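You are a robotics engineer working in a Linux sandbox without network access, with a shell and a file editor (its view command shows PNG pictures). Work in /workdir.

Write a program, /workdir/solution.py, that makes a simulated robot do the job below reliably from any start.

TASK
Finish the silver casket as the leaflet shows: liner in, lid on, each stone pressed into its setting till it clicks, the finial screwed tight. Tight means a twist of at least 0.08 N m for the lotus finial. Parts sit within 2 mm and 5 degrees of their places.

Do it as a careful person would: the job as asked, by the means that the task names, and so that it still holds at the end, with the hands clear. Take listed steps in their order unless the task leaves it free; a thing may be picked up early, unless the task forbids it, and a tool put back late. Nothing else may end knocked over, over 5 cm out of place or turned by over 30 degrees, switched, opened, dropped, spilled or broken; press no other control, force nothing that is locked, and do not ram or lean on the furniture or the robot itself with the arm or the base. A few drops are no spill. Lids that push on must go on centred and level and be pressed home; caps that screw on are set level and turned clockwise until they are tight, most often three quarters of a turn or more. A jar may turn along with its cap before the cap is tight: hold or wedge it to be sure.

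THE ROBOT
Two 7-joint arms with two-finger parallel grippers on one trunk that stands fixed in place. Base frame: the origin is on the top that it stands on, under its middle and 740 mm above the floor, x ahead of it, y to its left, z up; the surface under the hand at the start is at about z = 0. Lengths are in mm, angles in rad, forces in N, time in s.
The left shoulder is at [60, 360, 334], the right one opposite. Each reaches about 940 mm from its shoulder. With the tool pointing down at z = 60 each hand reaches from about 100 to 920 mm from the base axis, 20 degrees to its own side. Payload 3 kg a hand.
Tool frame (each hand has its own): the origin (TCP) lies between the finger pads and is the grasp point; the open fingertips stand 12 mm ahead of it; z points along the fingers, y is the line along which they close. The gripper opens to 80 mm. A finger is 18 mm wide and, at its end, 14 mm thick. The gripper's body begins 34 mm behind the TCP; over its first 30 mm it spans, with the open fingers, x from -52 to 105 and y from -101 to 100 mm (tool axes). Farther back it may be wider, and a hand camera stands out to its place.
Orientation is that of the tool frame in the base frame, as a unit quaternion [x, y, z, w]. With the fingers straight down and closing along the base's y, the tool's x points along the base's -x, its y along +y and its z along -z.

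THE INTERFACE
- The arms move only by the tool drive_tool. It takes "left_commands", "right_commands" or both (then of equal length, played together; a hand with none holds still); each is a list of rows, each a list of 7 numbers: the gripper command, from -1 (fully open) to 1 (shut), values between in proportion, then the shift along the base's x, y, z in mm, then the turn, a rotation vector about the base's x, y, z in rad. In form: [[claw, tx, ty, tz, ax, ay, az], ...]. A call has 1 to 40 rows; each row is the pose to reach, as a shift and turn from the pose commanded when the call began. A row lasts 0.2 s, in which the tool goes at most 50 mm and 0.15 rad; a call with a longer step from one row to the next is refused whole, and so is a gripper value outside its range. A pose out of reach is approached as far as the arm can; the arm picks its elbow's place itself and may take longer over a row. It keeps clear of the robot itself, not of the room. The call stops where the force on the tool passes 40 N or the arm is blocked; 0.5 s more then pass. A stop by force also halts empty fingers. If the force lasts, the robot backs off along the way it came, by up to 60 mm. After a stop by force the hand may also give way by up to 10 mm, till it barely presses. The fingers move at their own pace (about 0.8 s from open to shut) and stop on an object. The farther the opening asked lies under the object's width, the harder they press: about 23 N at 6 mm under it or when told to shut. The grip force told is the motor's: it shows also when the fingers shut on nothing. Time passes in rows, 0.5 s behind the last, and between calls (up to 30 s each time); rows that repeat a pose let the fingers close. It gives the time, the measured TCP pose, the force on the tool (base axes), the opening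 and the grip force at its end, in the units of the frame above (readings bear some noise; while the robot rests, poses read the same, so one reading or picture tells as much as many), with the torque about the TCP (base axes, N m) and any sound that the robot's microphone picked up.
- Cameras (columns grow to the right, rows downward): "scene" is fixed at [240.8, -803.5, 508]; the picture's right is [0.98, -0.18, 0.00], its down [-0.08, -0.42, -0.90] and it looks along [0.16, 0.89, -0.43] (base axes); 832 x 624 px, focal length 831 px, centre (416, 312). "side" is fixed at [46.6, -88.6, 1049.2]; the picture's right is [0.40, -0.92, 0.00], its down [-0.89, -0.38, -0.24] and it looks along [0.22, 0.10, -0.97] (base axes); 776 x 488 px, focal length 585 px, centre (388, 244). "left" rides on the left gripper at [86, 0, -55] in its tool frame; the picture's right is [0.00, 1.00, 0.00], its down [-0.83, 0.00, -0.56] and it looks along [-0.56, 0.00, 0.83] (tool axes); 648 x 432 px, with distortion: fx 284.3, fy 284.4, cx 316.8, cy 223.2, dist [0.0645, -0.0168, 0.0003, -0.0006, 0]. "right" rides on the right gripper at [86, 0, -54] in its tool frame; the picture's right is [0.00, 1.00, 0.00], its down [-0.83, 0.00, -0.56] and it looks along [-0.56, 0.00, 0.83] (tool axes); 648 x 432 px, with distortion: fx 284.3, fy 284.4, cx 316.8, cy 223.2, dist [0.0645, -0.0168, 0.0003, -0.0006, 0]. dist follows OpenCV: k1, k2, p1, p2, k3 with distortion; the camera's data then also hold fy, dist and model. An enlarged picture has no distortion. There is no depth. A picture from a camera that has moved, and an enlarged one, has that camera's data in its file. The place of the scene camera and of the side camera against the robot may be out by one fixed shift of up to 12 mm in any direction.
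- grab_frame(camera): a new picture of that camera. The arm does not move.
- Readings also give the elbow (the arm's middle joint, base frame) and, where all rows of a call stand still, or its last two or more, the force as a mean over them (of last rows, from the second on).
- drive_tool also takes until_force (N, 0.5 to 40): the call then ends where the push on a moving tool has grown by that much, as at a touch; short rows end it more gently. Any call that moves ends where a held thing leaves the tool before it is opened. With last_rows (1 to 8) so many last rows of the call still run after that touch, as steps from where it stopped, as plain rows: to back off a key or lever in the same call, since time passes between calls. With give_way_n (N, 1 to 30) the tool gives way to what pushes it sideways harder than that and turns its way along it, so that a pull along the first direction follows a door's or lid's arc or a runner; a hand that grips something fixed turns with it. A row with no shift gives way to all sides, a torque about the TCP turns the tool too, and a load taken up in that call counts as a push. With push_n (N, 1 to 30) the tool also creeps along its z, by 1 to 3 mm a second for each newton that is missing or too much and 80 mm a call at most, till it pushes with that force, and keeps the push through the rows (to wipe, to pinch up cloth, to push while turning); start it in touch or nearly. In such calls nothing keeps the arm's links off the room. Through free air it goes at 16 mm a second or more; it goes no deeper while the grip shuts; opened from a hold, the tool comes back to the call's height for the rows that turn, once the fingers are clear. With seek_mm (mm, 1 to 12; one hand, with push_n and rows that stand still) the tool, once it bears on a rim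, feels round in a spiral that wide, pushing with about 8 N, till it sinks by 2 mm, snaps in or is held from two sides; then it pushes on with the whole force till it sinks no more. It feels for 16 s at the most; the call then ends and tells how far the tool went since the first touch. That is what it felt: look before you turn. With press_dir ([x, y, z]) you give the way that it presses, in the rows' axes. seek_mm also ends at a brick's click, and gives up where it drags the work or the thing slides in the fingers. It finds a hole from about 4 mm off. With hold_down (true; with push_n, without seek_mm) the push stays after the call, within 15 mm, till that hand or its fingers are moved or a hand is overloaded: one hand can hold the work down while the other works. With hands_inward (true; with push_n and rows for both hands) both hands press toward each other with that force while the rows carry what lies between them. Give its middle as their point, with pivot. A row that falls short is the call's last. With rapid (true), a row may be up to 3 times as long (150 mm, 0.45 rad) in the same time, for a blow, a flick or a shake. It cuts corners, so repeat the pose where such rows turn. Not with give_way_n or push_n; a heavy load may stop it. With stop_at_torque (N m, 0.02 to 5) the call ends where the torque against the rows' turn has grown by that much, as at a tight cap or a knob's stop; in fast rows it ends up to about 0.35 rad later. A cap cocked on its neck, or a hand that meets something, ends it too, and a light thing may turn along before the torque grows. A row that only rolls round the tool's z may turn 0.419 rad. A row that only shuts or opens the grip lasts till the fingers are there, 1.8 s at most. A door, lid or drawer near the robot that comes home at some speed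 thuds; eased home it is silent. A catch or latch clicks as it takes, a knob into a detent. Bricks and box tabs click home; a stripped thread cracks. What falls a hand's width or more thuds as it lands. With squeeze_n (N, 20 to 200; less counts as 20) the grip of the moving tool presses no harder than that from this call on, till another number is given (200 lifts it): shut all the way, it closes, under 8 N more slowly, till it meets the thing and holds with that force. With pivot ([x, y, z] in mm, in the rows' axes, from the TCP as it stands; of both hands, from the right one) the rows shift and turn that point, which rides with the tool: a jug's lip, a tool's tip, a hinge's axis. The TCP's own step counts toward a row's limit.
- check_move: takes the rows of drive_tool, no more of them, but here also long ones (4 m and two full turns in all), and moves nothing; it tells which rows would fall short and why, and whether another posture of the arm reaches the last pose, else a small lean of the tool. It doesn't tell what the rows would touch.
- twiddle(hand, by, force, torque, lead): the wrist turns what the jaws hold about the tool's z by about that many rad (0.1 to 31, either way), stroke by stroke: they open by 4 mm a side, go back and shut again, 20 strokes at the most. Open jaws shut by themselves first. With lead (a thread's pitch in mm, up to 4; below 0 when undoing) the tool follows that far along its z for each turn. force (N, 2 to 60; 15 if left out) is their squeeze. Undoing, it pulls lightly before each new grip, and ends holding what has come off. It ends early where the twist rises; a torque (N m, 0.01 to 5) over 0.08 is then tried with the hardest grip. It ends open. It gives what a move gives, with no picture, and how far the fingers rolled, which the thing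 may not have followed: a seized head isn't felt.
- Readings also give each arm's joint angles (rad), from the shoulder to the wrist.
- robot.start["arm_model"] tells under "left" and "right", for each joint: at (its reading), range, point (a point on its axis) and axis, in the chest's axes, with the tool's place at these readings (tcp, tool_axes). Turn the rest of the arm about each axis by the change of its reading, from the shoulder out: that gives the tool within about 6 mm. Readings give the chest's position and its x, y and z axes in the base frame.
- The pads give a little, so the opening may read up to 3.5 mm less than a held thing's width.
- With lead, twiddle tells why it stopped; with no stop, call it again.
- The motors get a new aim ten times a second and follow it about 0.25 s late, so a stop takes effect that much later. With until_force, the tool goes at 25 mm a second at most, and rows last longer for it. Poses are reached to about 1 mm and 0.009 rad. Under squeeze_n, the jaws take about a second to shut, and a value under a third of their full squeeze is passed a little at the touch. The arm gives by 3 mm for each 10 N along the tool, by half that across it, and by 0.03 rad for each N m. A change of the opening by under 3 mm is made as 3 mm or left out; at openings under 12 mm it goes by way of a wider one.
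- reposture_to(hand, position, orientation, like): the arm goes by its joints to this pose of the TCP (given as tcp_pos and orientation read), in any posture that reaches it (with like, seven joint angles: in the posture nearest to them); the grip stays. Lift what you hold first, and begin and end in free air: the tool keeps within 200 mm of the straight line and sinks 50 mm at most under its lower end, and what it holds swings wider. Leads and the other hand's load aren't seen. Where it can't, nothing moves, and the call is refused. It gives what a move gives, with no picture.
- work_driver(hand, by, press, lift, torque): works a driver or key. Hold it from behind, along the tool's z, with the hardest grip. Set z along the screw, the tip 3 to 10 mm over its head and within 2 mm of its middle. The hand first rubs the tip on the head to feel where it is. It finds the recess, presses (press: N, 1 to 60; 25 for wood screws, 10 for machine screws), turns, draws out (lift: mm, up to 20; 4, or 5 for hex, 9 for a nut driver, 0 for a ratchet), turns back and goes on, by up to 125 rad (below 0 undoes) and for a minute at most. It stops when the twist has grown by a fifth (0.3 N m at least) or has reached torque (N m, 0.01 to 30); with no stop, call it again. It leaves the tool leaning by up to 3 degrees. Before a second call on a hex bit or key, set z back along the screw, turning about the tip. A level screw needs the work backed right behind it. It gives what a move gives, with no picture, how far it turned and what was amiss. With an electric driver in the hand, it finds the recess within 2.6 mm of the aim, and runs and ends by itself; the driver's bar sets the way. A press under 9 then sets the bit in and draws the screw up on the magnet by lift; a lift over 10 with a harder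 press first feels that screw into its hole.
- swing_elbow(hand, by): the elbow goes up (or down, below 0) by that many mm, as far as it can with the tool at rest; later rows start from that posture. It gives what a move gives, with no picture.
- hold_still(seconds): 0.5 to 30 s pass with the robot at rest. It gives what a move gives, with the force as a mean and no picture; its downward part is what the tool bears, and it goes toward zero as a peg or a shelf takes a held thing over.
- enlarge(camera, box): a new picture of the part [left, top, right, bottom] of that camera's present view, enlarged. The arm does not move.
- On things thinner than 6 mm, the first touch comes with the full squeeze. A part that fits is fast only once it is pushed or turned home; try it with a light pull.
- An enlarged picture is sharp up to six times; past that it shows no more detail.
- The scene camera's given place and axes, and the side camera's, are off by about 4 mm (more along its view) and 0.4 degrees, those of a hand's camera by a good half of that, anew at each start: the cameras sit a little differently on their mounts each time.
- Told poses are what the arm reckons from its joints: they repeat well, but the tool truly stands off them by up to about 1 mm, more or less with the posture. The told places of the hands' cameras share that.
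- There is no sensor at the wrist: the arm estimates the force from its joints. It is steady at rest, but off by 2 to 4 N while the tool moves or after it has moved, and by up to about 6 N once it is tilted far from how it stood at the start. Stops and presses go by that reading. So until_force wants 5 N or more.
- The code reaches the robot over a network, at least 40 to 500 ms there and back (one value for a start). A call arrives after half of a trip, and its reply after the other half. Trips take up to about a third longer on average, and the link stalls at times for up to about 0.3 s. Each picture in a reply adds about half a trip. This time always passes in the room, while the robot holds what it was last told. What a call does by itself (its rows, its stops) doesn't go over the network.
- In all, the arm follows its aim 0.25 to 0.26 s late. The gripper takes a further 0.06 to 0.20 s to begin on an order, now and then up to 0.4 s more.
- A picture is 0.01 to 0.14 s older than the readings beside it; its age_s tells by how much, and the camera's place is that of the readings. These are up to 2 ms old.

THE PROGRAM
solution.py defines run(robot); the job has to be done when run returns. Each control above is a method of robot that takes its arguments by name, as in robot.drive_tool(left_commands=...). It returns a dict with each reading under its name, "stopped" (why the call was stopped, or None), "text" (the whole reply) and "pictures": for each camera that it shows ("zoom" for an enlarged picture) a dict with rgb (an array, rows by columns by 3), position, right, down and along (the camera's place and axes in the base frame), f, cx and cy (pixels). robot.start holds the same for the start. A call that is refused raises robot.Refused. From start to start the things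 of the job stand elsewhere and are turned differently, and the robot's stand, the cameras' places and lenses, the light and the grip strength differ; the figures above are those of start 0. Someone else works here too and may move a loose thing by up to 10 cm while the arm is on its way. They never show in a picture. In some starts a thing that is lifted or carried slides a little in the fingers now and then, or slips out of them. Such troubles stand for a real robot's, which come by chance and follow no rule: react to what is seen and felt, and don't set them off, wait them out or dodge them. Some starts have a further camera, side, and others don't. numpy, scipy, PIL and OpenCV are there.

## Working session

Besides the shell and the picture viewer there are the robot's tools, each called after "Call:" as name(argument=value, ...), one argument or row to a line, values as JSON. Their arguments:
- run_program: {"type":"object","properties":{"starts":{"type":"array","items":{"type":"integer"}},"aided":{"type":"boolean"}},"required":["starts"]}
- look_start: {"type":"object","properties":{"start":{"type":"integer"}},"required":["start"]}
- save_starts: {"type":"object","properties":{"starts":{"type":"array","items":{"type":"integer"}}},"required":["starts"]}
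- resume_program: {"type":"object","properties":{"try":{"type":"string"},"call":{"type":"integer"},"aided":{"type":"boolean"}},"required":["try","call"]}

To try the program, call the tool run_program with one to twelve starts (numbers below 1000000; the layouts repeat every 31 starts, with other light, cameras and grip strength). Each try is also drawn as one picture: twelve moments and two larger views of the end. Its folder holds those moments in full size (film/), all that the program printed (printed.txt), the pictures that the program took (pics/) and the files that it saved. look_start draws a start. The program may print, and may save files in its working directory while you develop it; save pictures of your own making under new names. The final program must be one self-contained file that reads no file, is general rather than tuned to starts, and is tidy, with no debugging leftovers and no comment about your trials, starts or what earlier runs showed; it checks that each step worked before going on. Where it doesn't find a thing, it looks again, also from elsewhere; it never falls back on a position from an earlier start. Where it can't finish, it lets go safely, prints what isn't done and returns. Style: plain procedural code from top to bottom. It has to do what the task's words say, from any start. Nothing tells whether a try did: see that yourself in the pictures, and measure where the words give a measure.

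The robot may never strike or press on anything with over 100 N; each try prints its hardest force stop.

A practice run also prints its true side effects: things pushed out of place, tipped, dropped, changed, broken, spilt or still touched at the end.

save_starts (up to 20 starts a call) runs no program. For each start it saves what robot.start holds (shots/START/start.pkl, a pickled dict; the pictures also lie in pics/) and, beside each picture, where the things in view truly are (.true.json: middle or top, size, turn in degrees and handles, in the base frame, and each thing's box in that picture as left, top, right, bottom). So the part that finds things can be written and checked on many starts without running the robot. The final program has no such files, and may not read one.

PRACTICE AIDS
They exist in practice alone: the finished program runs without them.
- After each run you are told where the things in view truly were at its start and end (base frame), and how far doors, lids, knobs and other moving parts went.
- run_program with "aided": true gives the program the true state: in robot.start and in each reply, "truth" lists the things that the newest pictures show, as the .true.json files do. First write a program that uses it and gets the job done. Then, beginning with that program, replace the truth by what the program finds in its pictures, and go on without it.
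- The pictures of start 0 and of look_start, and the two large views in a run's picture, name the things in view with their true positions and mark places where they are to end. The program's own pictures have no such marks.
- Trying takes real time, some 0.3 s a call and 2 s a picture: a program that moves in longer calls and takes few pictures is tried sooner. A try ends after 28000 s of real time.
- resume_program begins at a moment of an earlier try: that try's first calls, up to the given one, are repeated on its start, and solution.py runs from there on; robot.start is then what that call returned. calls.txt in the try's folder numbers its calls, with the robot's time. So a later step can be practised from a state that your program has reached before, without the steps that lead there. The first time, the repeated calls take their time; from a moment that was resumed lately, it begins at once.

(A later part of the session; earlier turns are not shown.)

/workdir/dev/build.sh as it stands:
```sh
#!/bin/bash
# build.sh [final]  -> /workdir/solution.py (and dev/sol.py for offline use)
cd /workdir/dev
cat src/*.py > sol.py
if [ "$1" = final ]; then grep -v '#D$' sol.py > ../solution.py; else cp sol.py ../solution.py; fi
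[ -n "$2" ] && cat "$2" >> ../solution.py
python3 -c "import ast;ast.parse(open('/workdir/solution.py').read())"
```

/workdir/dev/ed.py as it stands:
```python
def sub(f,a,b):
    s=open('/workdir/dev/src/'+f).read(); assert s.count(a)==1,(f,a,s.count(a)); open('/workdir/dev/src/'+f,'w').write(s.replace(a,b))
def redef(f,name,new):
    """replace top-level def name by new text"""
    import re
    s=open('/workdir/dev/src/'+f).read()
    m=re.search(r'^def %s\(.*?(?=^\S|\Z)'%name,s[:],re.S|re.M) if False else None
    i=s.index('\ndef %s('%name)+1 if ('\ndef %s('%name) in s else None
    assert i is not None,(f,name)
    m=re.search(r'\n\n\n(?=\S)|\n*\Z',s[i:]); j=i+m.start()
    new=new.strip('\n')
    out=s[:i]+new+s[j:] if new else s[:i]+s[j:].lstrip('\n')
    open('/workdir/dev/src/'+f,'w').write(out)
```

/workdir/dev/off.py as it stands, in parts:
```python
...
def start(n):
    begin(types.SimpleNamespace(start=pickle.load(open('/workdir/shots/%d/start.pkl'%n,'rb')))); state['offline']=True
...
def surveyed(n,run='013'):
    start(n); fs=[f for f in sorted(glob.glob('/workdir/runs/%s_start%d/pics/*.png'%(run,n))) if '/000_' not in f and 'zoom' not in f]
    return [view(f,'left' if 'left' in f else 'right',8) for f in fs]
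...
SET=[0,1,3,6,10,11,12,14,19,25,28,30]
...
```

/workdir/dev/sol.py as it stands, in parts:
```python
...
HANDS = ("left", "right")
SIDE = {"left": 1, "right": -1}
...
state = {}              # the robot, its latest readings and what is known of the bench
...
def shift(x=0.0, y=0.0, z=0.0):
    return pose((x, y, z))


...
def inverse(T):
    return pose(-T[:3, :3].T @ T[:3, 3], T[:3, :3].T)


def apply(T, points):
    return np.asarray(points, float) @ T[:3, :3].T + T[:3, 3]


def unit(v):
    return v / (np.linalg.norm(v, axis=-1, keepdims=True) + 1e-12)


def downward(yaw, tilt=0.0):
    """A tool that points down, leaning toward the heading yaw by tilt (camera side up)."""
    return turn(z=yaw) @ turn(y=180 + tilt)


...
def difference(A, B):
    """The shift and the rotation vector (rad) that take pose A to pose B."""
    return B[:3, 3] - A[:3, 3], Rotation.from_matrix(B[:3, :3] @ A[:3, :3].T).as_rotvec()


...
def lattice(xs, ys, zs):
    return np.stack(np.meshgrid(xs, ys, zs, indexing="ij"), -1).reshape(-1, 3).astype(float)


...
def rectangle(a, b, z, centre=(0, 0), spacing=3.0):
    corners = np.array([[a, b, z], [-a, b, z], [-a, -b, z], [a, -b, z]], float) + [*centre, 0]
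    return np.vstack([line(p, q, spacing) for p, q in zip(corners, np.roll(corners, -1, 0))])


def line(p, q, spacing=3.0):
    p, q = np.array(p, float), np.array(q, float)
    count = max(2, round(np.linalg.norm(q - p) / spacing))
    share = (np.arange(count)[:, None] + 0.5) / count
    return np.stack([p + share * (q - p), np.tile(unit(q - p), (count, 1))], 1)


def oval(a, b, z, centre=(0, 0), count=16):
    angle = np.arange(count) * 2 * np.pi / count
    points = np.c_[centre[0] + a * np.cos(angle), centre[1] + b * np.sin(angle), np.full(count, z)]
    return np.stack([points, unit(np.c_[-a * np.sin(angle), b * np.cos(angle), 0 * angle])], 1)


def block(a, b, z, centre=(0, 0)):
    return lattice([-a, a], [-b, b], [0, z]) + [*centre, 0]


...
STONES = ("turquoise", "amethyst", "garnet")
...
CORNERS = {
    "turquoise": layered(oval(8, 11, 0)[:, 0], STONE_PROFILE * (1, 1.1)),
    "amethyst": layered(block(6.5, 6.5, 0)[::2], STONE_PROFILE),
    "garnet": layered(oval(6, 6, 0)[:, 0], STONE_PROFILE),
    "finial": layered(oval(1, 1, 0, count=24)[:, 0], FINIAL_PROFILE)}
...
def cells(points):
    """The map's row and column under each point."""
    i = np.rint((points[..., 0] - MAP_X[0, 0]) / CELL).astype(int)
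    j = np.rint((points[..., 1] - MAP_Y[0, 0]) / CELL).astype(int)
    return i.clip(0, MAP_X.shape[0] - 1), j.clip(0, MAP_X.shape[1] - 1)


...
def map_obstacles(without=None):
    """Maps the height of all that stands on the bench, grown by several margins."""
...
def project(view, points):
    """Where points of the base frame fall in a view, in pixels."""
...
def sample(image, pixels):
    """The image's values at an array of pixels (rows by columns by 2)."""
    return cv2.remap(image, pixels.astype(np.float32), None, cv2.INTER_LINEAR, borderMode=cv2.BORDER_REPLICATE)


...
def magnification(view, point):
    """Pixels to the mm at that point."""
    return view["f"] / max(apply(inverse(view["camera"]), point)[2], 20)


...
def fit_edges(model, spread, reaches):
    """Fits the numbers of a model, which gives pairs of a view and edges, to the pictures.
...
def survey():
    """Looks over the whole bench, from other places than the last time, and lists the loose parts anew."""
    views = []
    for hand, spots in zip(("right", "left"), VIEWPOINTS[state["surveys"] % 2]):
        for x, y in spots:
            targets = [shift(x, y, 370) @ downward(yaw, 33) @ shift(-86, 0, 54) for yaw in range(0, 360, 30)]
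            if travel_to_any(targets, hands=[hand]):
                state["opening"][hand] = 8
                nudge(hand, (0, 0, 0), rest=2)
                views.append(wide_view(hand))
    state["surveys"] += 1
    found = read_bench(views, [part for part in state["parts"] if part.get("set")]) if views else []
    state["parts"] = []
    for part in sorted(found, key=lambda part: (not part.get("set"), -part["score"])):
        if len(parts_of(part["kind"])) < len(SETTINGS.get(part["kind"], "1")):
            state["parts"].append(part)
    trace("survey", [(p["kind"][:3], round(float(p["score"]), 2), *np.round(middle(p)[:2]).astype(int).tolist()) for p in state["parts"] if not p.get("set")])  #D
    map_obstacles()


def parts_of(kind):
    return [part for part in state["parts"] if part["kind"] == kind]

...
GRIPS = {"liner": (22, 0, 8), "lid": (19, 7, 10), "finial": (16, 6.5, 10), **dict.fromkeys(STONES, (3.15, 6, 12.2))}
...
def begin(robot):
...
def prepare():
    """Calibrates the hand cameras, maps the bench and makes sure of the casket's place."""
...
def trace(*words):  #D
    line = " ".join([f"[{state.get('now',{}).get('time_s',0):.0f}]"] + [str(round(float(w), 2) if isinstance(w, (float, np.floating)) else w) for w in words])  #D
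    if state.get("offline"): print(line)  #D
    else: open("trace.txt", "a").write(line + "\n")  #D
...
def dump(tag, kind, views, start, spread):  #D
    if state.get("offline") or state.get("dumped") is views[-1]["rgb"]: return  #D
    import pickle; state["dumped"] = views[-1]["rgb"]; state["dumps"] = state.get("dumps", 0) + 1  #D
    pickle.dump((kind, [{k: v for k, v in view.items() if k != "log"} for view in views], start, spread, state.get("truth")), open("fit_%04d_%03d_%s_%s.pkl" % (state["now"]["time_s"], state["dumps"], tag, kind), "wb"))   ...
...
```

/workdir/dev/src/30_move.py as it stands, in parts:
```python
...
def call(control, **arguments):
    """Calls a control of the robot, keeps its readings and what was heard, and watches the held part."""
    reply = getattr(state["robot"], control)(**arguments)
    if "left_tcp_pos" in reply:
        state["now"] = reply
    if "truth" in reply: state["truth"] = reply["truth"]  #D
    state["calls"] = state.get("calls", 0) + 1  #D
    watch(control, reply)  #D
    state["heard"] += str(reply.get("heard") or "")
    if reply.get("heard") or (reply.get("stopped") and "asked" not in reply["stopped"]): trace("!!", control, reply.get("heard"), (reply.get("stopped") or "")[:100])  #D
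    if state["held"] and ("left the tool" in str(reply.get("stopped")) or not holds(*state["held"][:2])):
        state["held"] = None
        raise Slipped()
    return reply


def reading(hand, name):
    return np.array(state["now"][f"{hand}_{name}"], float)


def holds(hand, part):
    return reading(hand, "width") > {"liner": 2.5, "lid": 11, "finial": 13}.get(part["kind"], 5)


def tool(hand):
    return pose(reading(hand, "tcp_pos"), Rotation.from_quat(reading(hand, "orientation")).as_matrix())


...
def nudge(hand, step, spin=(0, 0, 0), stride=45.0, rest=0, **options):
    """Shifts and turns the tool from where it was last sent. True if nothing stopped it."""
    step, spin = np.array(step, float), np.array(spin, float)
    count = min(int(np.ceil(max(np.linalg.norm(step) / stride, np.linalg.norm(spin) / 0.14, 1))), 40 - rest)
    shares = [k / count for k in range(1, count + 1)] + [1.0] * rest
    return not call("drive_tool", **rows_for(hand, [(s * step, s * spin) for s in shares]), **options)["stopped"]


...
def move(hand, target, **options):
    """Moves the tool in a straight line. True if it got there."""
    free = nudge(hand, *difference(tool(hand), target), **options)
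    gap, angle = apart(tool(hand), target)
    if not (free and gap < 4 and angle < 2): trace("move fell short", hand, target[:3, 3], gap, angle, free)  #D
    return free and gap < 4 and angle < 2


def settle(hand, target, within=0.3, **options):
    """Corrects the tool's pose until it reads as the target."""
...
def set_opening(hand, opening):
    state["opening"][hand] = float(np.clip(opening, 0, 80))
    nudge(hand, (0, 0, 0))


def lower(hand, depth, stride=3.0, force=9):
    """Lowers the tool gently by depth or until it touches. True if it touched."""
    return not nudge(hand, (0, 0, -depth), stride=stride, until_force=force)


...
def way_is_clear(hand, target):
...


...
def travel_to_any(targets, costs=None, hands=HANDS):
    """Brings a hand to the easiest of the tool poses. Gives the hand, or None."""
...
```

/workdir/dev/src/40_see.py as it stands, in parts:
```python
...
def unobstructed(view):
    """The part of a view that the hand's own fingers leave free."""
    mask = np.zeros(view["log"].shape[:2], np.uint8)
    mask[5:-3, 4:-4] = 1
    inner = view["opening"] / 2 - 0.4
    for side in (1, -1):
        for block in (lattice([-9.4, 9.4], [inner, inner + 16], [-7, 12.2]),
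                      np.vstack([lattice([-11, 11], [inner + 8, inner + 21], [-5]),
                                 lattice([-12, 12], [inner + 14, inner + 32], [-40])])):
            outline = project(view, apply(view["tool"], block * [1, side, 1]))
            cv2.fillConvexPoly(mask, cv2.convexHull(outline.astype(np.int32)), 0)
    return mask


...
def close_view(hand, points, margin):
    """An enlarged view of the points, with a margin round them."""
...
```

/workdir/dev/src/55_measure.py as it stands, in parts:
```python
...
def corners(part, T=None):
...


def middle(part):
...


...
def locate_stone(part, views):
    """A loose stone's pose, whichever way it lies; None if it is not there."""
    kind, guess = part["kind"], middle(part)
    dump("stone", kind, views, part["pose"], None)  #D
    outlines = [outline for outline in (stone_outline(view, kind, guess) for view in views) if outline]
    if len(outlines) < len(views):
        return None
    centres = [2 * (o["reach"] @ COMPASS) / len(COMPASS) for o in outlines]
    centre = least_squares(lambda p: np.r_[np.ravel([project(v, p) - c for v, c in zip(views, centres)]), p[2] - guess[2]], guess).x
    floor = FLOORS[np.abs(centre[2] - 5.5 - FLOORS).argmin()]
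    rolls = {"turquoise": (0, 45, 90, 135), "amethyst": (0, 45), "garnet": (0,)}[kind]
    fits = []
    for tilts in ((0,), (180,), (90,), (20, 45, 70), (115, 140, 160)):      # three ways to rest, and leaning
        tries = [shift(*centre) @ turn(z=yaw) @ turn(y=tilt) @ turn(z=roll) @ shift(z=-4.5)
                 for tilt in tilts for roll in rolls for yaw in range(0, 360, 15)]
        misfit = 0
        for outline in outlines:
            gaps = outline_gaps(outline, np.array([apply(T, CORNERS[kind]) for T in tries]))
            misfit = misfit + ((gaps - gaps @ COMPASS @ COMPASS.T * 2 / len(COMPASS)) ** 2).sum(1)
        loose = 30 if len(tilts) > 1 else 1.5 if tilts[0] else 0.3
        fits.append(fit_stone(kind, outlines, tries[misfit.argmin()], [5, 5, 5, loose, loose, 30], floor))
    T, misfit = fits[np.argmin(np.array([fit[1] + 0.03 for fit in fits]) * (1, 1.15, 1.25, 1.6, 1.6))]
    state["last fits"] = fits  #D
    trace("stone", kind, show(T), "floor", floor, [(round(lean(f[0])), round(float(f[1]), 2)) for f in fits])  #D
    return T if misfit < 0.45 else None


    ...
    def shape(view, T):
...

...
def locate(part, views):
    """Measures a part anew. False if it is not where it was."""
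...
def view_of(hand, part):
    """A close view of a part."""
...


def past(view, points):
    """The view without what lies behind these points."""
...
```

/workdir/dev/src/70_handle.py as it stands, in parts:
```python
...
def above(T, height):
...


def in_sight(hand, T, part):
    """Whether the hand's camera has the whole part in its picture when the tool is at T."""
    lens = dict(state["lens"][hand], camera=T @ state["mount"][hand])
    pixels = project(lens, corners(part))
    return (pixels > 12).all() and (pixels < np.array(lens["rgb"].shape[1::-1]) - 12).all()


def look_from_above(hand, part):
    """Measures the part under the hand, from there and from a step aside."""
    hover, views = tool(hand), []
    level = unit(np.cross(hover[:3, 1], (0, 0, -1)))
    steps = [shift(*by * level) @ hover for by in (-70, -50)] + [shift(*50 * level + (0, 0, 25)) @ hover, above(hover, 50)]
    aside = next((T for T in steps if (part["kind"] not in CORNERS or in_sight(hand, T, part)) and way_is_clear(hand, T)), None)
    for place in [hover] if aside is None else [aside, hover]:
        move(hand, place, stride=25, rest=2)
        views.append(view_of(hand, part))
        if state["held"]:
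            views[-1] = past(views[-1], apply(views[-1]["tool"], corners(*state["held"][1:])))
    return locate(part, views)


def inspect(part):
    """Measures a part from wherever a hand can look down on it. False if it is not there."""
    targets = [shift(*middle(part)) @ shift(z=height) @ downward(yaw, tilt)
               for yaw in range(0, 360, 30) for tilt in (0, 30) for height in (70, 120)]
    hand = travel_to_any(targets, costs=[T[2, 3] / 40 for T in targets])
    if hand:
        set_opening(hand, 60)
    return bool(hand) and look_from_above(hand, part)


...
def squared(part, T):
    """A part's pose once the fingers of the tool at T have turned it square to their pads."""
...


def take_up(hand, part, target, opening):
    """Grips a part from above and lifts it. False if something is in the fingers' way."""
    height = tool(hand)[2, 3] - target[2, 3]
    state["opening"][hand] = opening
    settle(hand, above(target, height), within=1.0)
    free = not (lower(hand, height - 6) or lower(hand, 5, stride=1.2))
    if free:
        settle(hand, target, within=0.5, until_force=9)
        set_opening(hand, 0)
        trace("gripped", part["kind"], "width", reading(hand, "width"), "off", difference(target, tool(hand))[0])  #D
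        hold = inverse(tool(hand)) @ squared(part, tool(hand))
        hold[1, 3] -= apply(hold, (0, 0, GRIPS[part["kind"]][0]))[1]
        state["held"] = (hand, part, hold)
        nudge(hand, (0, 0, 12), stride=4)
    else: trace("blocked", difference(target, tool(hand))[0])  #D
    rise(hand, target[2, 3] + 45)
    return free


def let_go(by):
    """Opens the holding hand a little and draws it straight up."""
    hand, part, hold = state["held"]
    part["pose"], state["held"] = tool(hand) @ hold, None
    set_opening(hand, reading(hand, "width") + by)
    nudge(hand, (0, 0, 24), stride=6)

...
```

View /workdir/v/a.png

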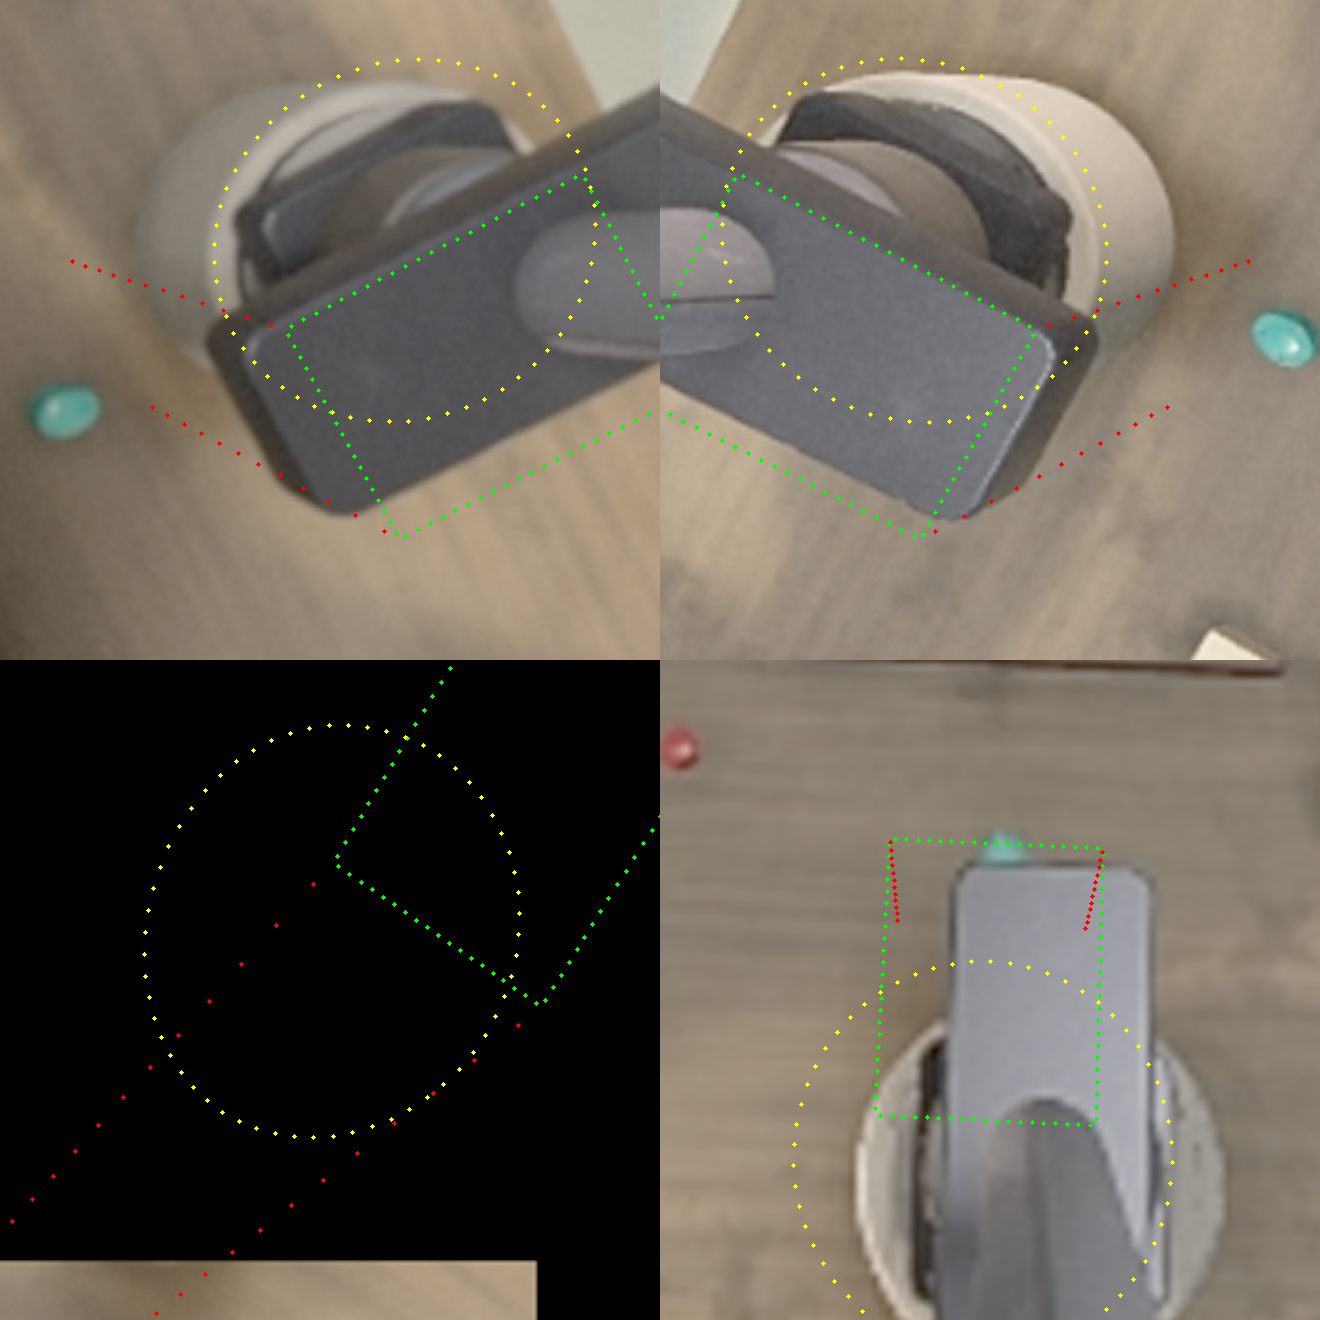

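```bash
cd /workdir/dev; cat > _a.py <<'E'
from off import *
def E(v,xf,w,zt,zb):
    s=np.sign(v['camera'][1,3])
    return np.vstack([line((xf,-w+6,zb),(xf,w-6,zb),2),line((xf-1.5,-w+6,zt),(xf-1.5,w-6,zt),2),line((25,-s*(w-1),zt),(xf-8,-s*(w-1),zt),2),line((25,s*w,zb),(xf-8,s*w,zb),2),line((25,s*(w-1.5),zt),(xf-8,s*(w-1.5),zt),2)])
x0=np.array([70,27,102,86.])
for n in (30,10,3,14):
    vs=surveyed(n)[2:4]
    x,q=fit_edges(lambda x:[(v,E(v,*(x0+x))) for v in vs],[5,5,5,5],[3,2,1.5,1]); print(n,x0+x,q)
    if n==30:
        ims=[]
        for v in vs:
            p=project(v,np.array([40,0,70.])); r=magnification(v,np.array([40,0,70.]))*80; k=330/r
            M=np.array([[k,0,330-p[0]*k],[0,k,330-p[1]*k]])
            im=cv2.warpAffine(v['rgb'][:,:,::-1].copy(),M,(660,660),flags=cv2.INTER_CUBIC); im=(255*(im/255)**.55).astype(np.uint8)
            for P,col in ((E(v,*(x0+x))[:,0],(0,255,0)),(oval(49,49,0,count=60)[:,0],(0,255,255)),(oval(49,49,32,count=60)[:,0],(0,155,255)),(rectangle(33,33,55)[:,0],(255,0,0))):
                for u in project(v,P): cv2.circle(im,tuple(int(x) for x in (u-p)*k+330),2,col,-1)
            ims.append(im)
        cv2.imwrite('/workdir/v/a.png',np.hstack(ims))
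E
python3 _a.py
```

```text
Traceback (most recent call last):
  File "/workdir/dev/_a.py", line 8, in <module>
    x,q=fit_edges(lambda x:[(v,E(v,*(x0+x))) for v in vs],[5,5,5,5],[3,2,1.5,1]); print(n,x0+x,q)
        ~~~~~~~~~^^^^^^^^^^^^^^^^^^^^^^^^^^^^^^^^^^^^^^^^^^^^^^^^^^^^^^^^^^^^^^^
  File "/workdir/dev/sol.py", line 697, in fit_edges
    x = least_squares(lambda numbers: np.r_[np.arcsinh(gaps(numbers) / scale) * weights, 2 * numbers / spread],
        ~~~~~~~~~~~~~^^^^^^^^^^^^^^^^^^^^^^^^^^^^^^^^^^^^^^^^^^^^^^^^^^^^^^^^^^^^^^^^^^^^^^^^^^^^^^^^^^^^^^^^^^
  File "/workdir/dev/sol.py", line 697, in <lambda>
    x = least_squares(lambda numbers: np.r_[np.arcsinh(gaps(numbers) / scale) * weights, 2 * numbers / spread],
                                                       ~~~~^^^^^^^^^
  File "/workdir/dev/sol.py", line 692, in gaps
    ((project(view, edges[:, 0]) - match[0]) * match[1]).sum(1) / magnification(view, edges[:, 0].mean(0))
      ~~~~~~~~~~~~~~~~~~~~~~~~~~~^~~~~~~~~~
ValueError: operands could not be broadcast together with shapes (99,2) (96,2) 
```

View /workdir/v/a.png

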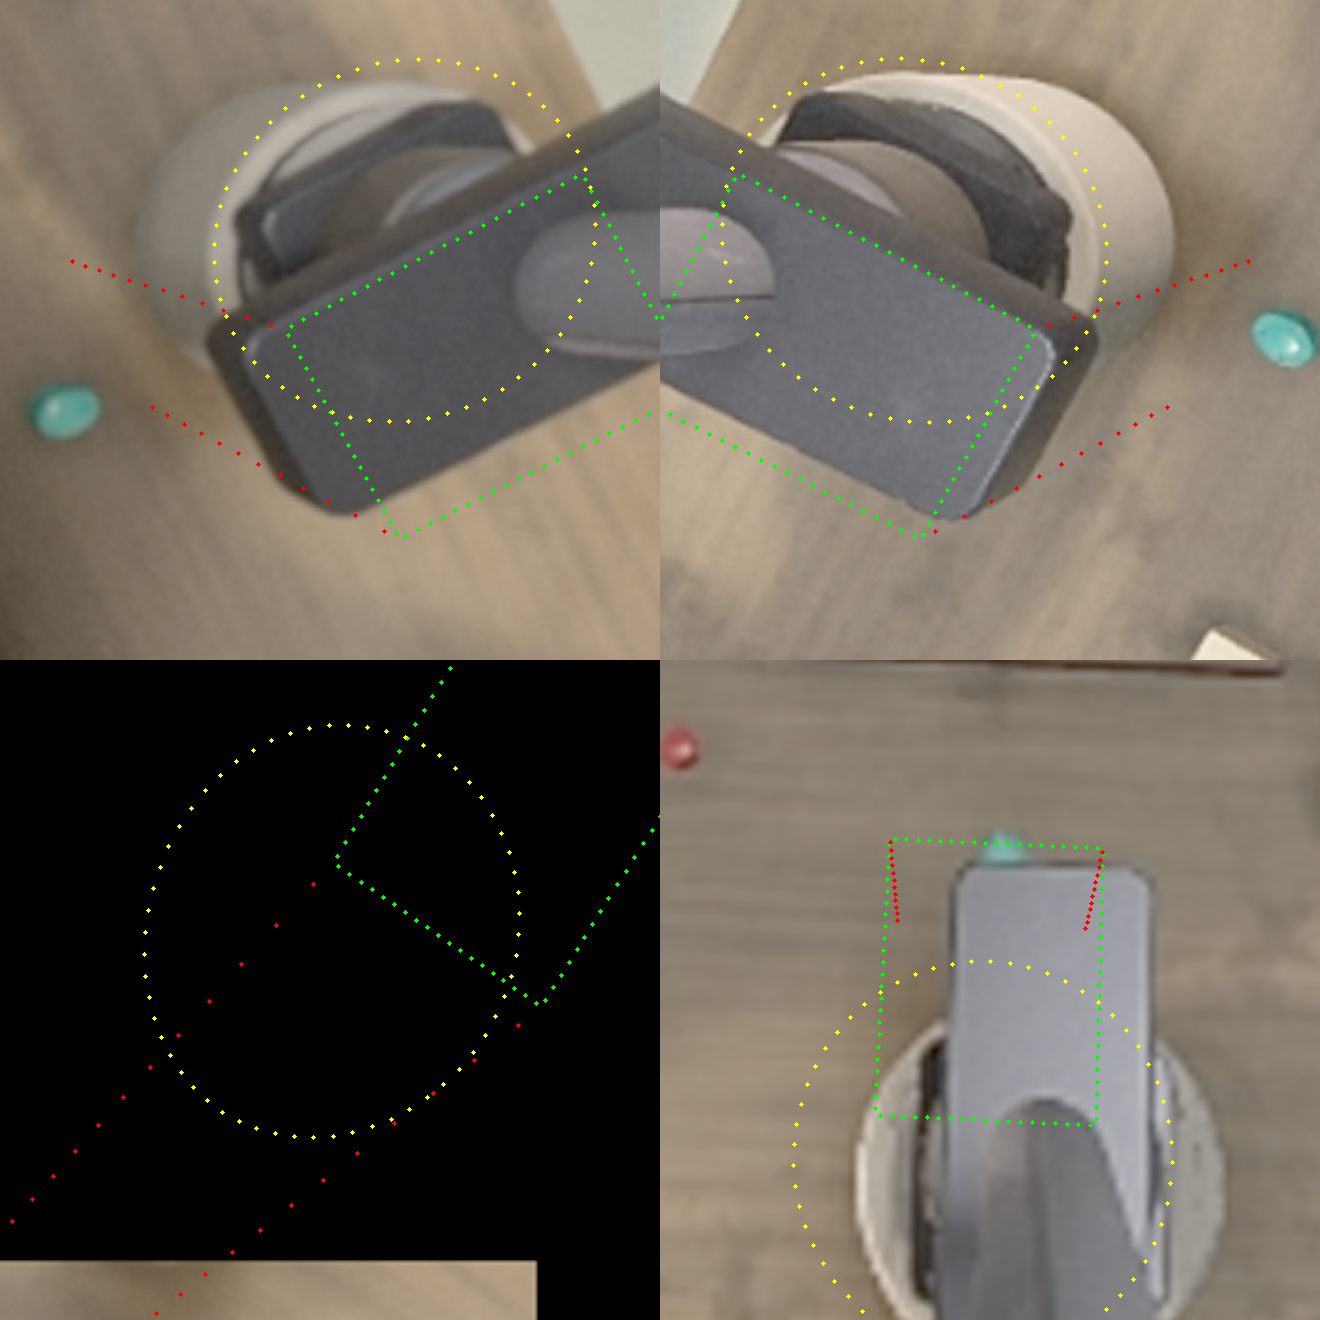

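```bash
cd /workdir/dev; sed -i 's/^def E(v/line=lambda p,q,s:sol.line(p,q,np.linalg.norm(np.subtract(p,q))\/20)\ndef E(v/' _a.py; python3 _a.py 2>&1 | tail -5
```

```text
30 [ 71.5   27.   104.    89.99] 0.15132630068887074
10 [ 75.69  27.82 106.57  93.64] 0.26293629883754094
3 [71.31 27.94 98.96 84.18] 0.1642209672594051
14 [ 71.49  25.92 102.85  88.51] 0.07443666143190396
```

View /workdir/v/a.png

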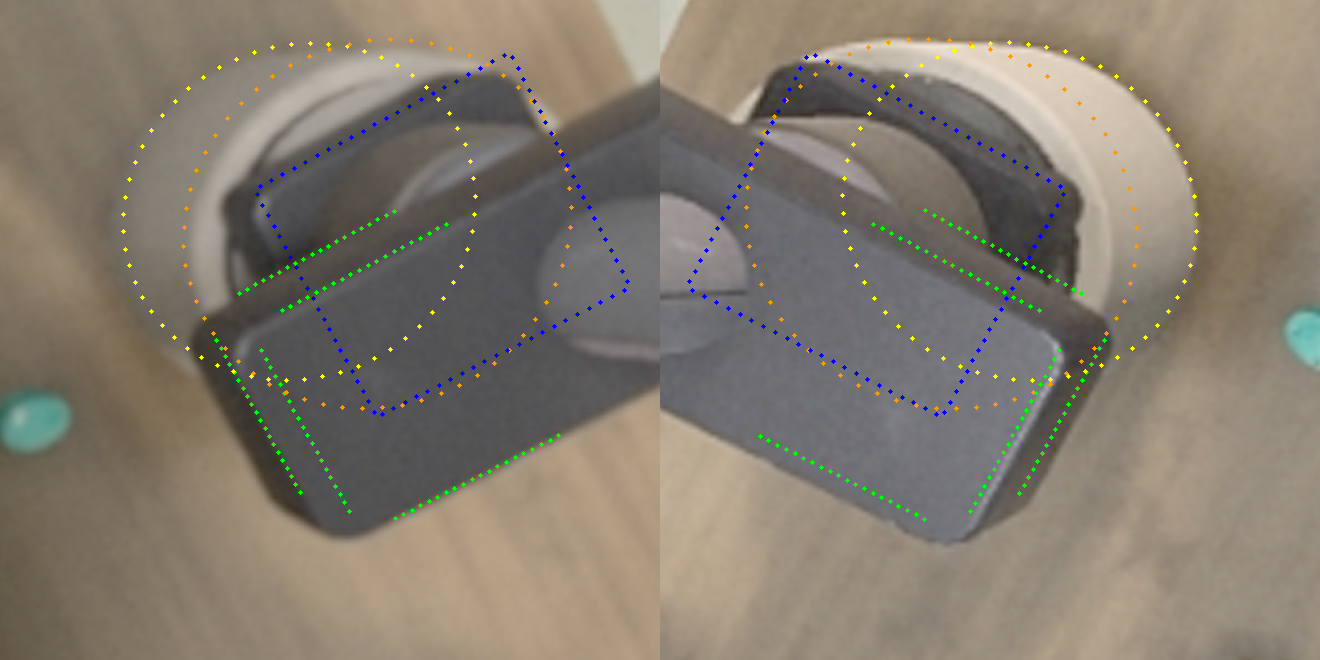

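```bash
cd /workdir/dev; cat > _a.py <<'E'
from off import *
line=lambda p,q,s:sol.line(p,q,np.linalg.norm(np.subtract(p,q))/20)
def E(v,xf,w,zt,zb):
    s=np.sign(v['camera'][1,3])
    return np.vstack([line((xf,-w+6,zb),(xf,w-6,zb),2),line((xf-1.5,-w+6,zt),(xf-1.5,w-6,zt),2),line((25,-s*(w-1),zt),(xf-8,-s*(w-1),zt),2),line((25,s*w,zb),(xf-8,s*w,zb),2),line((25,s*(w-1.5),zt),(xf-8,s*(w-1.5),zt),2)])
vs=[v for n in SET for v in surveyed(n)[2:4]]
print([np.round(v['camera'][:3,3]) for v in vs[:2]])
G=[np.linalg.norm(np.dstack([cv2.Sobel(cv2.GaussianBlur(v['log'],(0,0),1.2),-1,a,b) for a,b in((1,0),(0,1))]),axis=2).astype(np.float32) for v in vs]
def sc(x): return np.mean([np.tanh(sample(g,project(v,E(v,*x)[:,0])[:,None])*2).mean() for v,g in zip(vs,G)])
rng=np.random.default_rng(0); m=np.array([72,27,100,86.]); s=np.array([5,3,10,10.])
for it in range(7):
    X=m+s*rng.normal(size=(120,4)); S=np.array([sc(x) for x in X]); B=X[np.argsort(-S)[:10]]; m,s=B.mean(0),np.maximum(B.std(0),s*.5); print(m,s,S.max())
E
python3 _a.py 2>&1 | tail -9
```

```text
[array([ 182., -149.,  370.]), array([180., 149., 370.])]
[ 74.11  29.1  101.93  93.47] [2.59 1.6  5.   5.  ] 0.81273556
[ 74.56  29.59 103.66  93.96] [1.46 1.54 3.05 2.5 ] 0.8331847
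[ 74.62  30.65 101.9   94.45] [1.52 1.52 2.34 2.1 ] 0.830396
[74.51 31.89 99.79 94.3 ] [0.94 0.76 1.29 2.11] 0.83837295
[75.3  32.17 99.25 96.1 ] [0.47 0.51 0.83 1.14] 0.84119433
[75.46 32.16 99.8  96.17] [0.27 0.44 0.74 0.57] 0.84187174
[ 75.5   32.29 100.37  96.23] [0.15 0.22 0.37 0.45] 0.8419779
```

```bash
cd /workdir/dev; python3 - <<'E'
from ed import *
sub('30_move.py','''or not holds(*state["held"][:2])):''','''or reading(state["held"][0], "width") < 1):''')
sub('30_move.py','''    return reading(hand, "width") > {"liner": 2.5, "lid": 11, "finial": 13}.get(part["kind"], 5)''','''    """Whether the fingers stand as far apart as a proper grip on the part has them."""
    return reading(hand, "width") > {"liner": 1.5, "lid": 11, "finial": 13}.get(part["kind"], 6)''')
sub('40_see.py','view["log"].shape[:2]','view["rgb"].shape[:2]')
redef('70_handle.py','in_sight','''
def slant(hand, T, part):
    """How far from the vertical the hand's camera looks at a part when the tool is at T; None if it
    does not have the whole part in plain sight."""
    view = dict(state["lens"][hand], tool=T, camera=T @ state["mount"][hand], opening=state["opening"][hand])
    pixels = project(view, middle(part) + 1.3 * (corners(part) - middle(part)))
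    ray = np.linspace(middle(part), view["camera"][:3, 3], 30)[2:]
    if sample(unobstructed(view), pixels[:, None]).all() and (ray[:, 2] > state["heights"][2][cells(ray)]).all():
        return np.degrees(np.arccos(unit(ray[-1] - ray[0])[2]))
    return None


def side_steps(hand, part):
    """Tool poses a step from the present one that show a part from other directions: for a small
    part the steepest and the flattest view that can be had."""
    hover = tool(hand)
    axes = np.array([unit(np.cross(hover[:3, 1], (0, 0, -1))), hover[:3, 1], (0, 0, 1)])
    if part["kind"] not in CORNERS:
        orders = [[(-70, 0, 0), (-50, 0, 0), (50, 0, 25), (0, 0, 50)]]
    else:
        steps = [step for step in lattice(range(-90, 91, 30), (0, -70, 70), (0, 30)) if step[:2].any()]
        slants = [(slant(hand, shift(*step @ axes) @ hover, part), step) for step in steps]
        orders = [[step for _, step in sorted((abs(angle - best) + np.linalg.norm(step) / 10, tuple(step))
                                              for angle, step in slants if angle is not None)][:12] for best in (5, 62)]
    places = [next((T for T in (shift(*step @ axes) @ hover for step in order) if way_is_clear(hand, T)), None) for order in orders]
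    return [T for T in places if T is not None]
''')
redef('70_handle.py','look_from_above','''
def look_from_above(hand, part):
    """Measures the part under the hand, from there and from a step or two aside."""
    hover, views = tool(hand), []
    for place in side_steps(hand, part) + [hover]:
        if views and place is not hover:
            move(hand, hover, stride=25)
        move(hand, place, stride=25, rest=2)
        views.append(view_of(hand, part))
        if state["held"]:
            views[-1] = past(views[-1], apply(views[-1]["tool"], corners(*state["held"][1:])))
    return locate(part, views)
''')
redef('70_handle.py','take_up','''
def take_up(hand, part, target, opening):
    """Grips a part from above and lifts it. False if something is in the fingers' way or the grip fails."""
    height = tool(hand)[2, 3] - target[2, 3]
    state["opening"][hand] = opening
    settle(hand, above(target, height), within=1.0)
    if not (lower(hand, height - 6) or lower(hand, 5, stride=1.2)):
        settle(hand, target, within=0.5, until_force=9)
        set_opening(hand, 0)
        trace("gripped", part["kind"], "width", reading(hand, "width"), "off", difference(target, tool(hand))[0])  #D
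        hold = inverse(tool(hand)) @ squared(part, tool(hand))
        hold[1, 3] -= apply(hold, (0, 0, GRIPS[part["kind"]][0]))[1]
        if holds(hand, part):
            nudge(hand, (0, 0, 12), stride=3, rest=2)
            if holds(hand, part):
                state["held"] = (hand, part, hold)
            else:
                trace("grip lost", reading(hand, "width"))  #D
                lower(hand, 12, stride=1.5, force=6)
        if not state["held"]:
            set_opening(hand, opening)
    else: trace("blocked", difference(target, tool(hand))[0])  #D
    nudge(hand, (0, 0, target[2, 3] + 45 - tool(hand)[2, 3]), stride=12)
    return bool(state["held"])
''')
sub('55_measure.py','if len(outlines) < len(views):\n        return None','if len(outlines) < min(len(views), 2):\n        return None')
sub('55_measure.py','[project(v, p) - c for v, c in zip(views, centres)]','[project(o["view"], p) - c for o, c in zip(outlines, centres)]')
sub('70_handle.py','''    hand = travel_to_any(targets, costs=[T[2, 3] / 40 for T in targets])
    if hand:
''','''    map_obstacles()
    hand = travel_to_any(targets, costs=[T[2, 3] / 40 for T in targets])
    if hand:
        map_obstacles(without=part if part["kind"] in CORNERS else None)
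''')
E
cat > x2.py <<'E'

def visit(part, yaw, tilt):
    map_obstacles(without=part)
    c=middle(part)
    targets=[shift(*c[:2],c[2]+50)@downward(yaw+d,tilt) for d in (0,90,180,270)]
    hand=travel_to_any(targets,costs=[0,2,2,2])
    if hand:
        set_opening(hand,40); T=part["pose"]
        ok=look_from_above(hand,part); trace("visited",part["kind"],hand,ok,"slants",[round(slant(hand,P,part) or -1) for P in state["steps_"]+[tool(hand)]])
_ss=side_steps
def side_steps(hand,part):
    state["steps_"]=_ss(hand,part); return state["steps_"]
def post():
    import pickle; vs=[]
    for hand in HANDS:
        s=SIDE[hand]
        for pos,yaw,tilt in (((130,s*10,260),180,33),((70,s*170,150),-90*s,55),((70,s*170,150),90*s,-30),((150,s*110,150),-150*s,55),((150,s*100,130),30*s,-25)):
            if travel_to_any([shift(*pos)@downward(yaw+d,tilt) for d in (0,15,-15)],costs=[0,1,1],hands=[hand]):
                set_opening(hand,80); call("hold_still",seconds=.5); v=close_view(hand,block(37,33,105,(37,0)),15); vs.append({k:x for k,x in v.items() if k!="log"})
    pickle.dump(vs,open("post.pkl","wb"))
def run(robot):
    begin(robot); R=np.random.default_rng(int(abs(robot.start["left_tcp_pos"][0])*10))
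    try:
        prepare()
        call("grab_frame",camera="scene")
        odd=[t for t in robot.start["truth"]+state["truth"] if t["name"].split()[-1] in STONES and t["tilt"]>5]
        for part in [p for p in state["parts"] if p["kind"] in CORNERS]:
            isodd=any(np.linalg.norm(t["centre"]-middle(part))<12 for t in odd)
            for k in range(7 if isodd else 1):
                visit(part,R.uniform(0,360),[0,0,0,47,-27,20,55][k] if isodd else R.choice([0,0,0,0,30,47,55,-20,-30]))
        if any("garnet" in t["name"] for t in odd): post()
    except Stuck as r: print(r)
E
./build.sh dev x2.py
```

```text
(no output)
```

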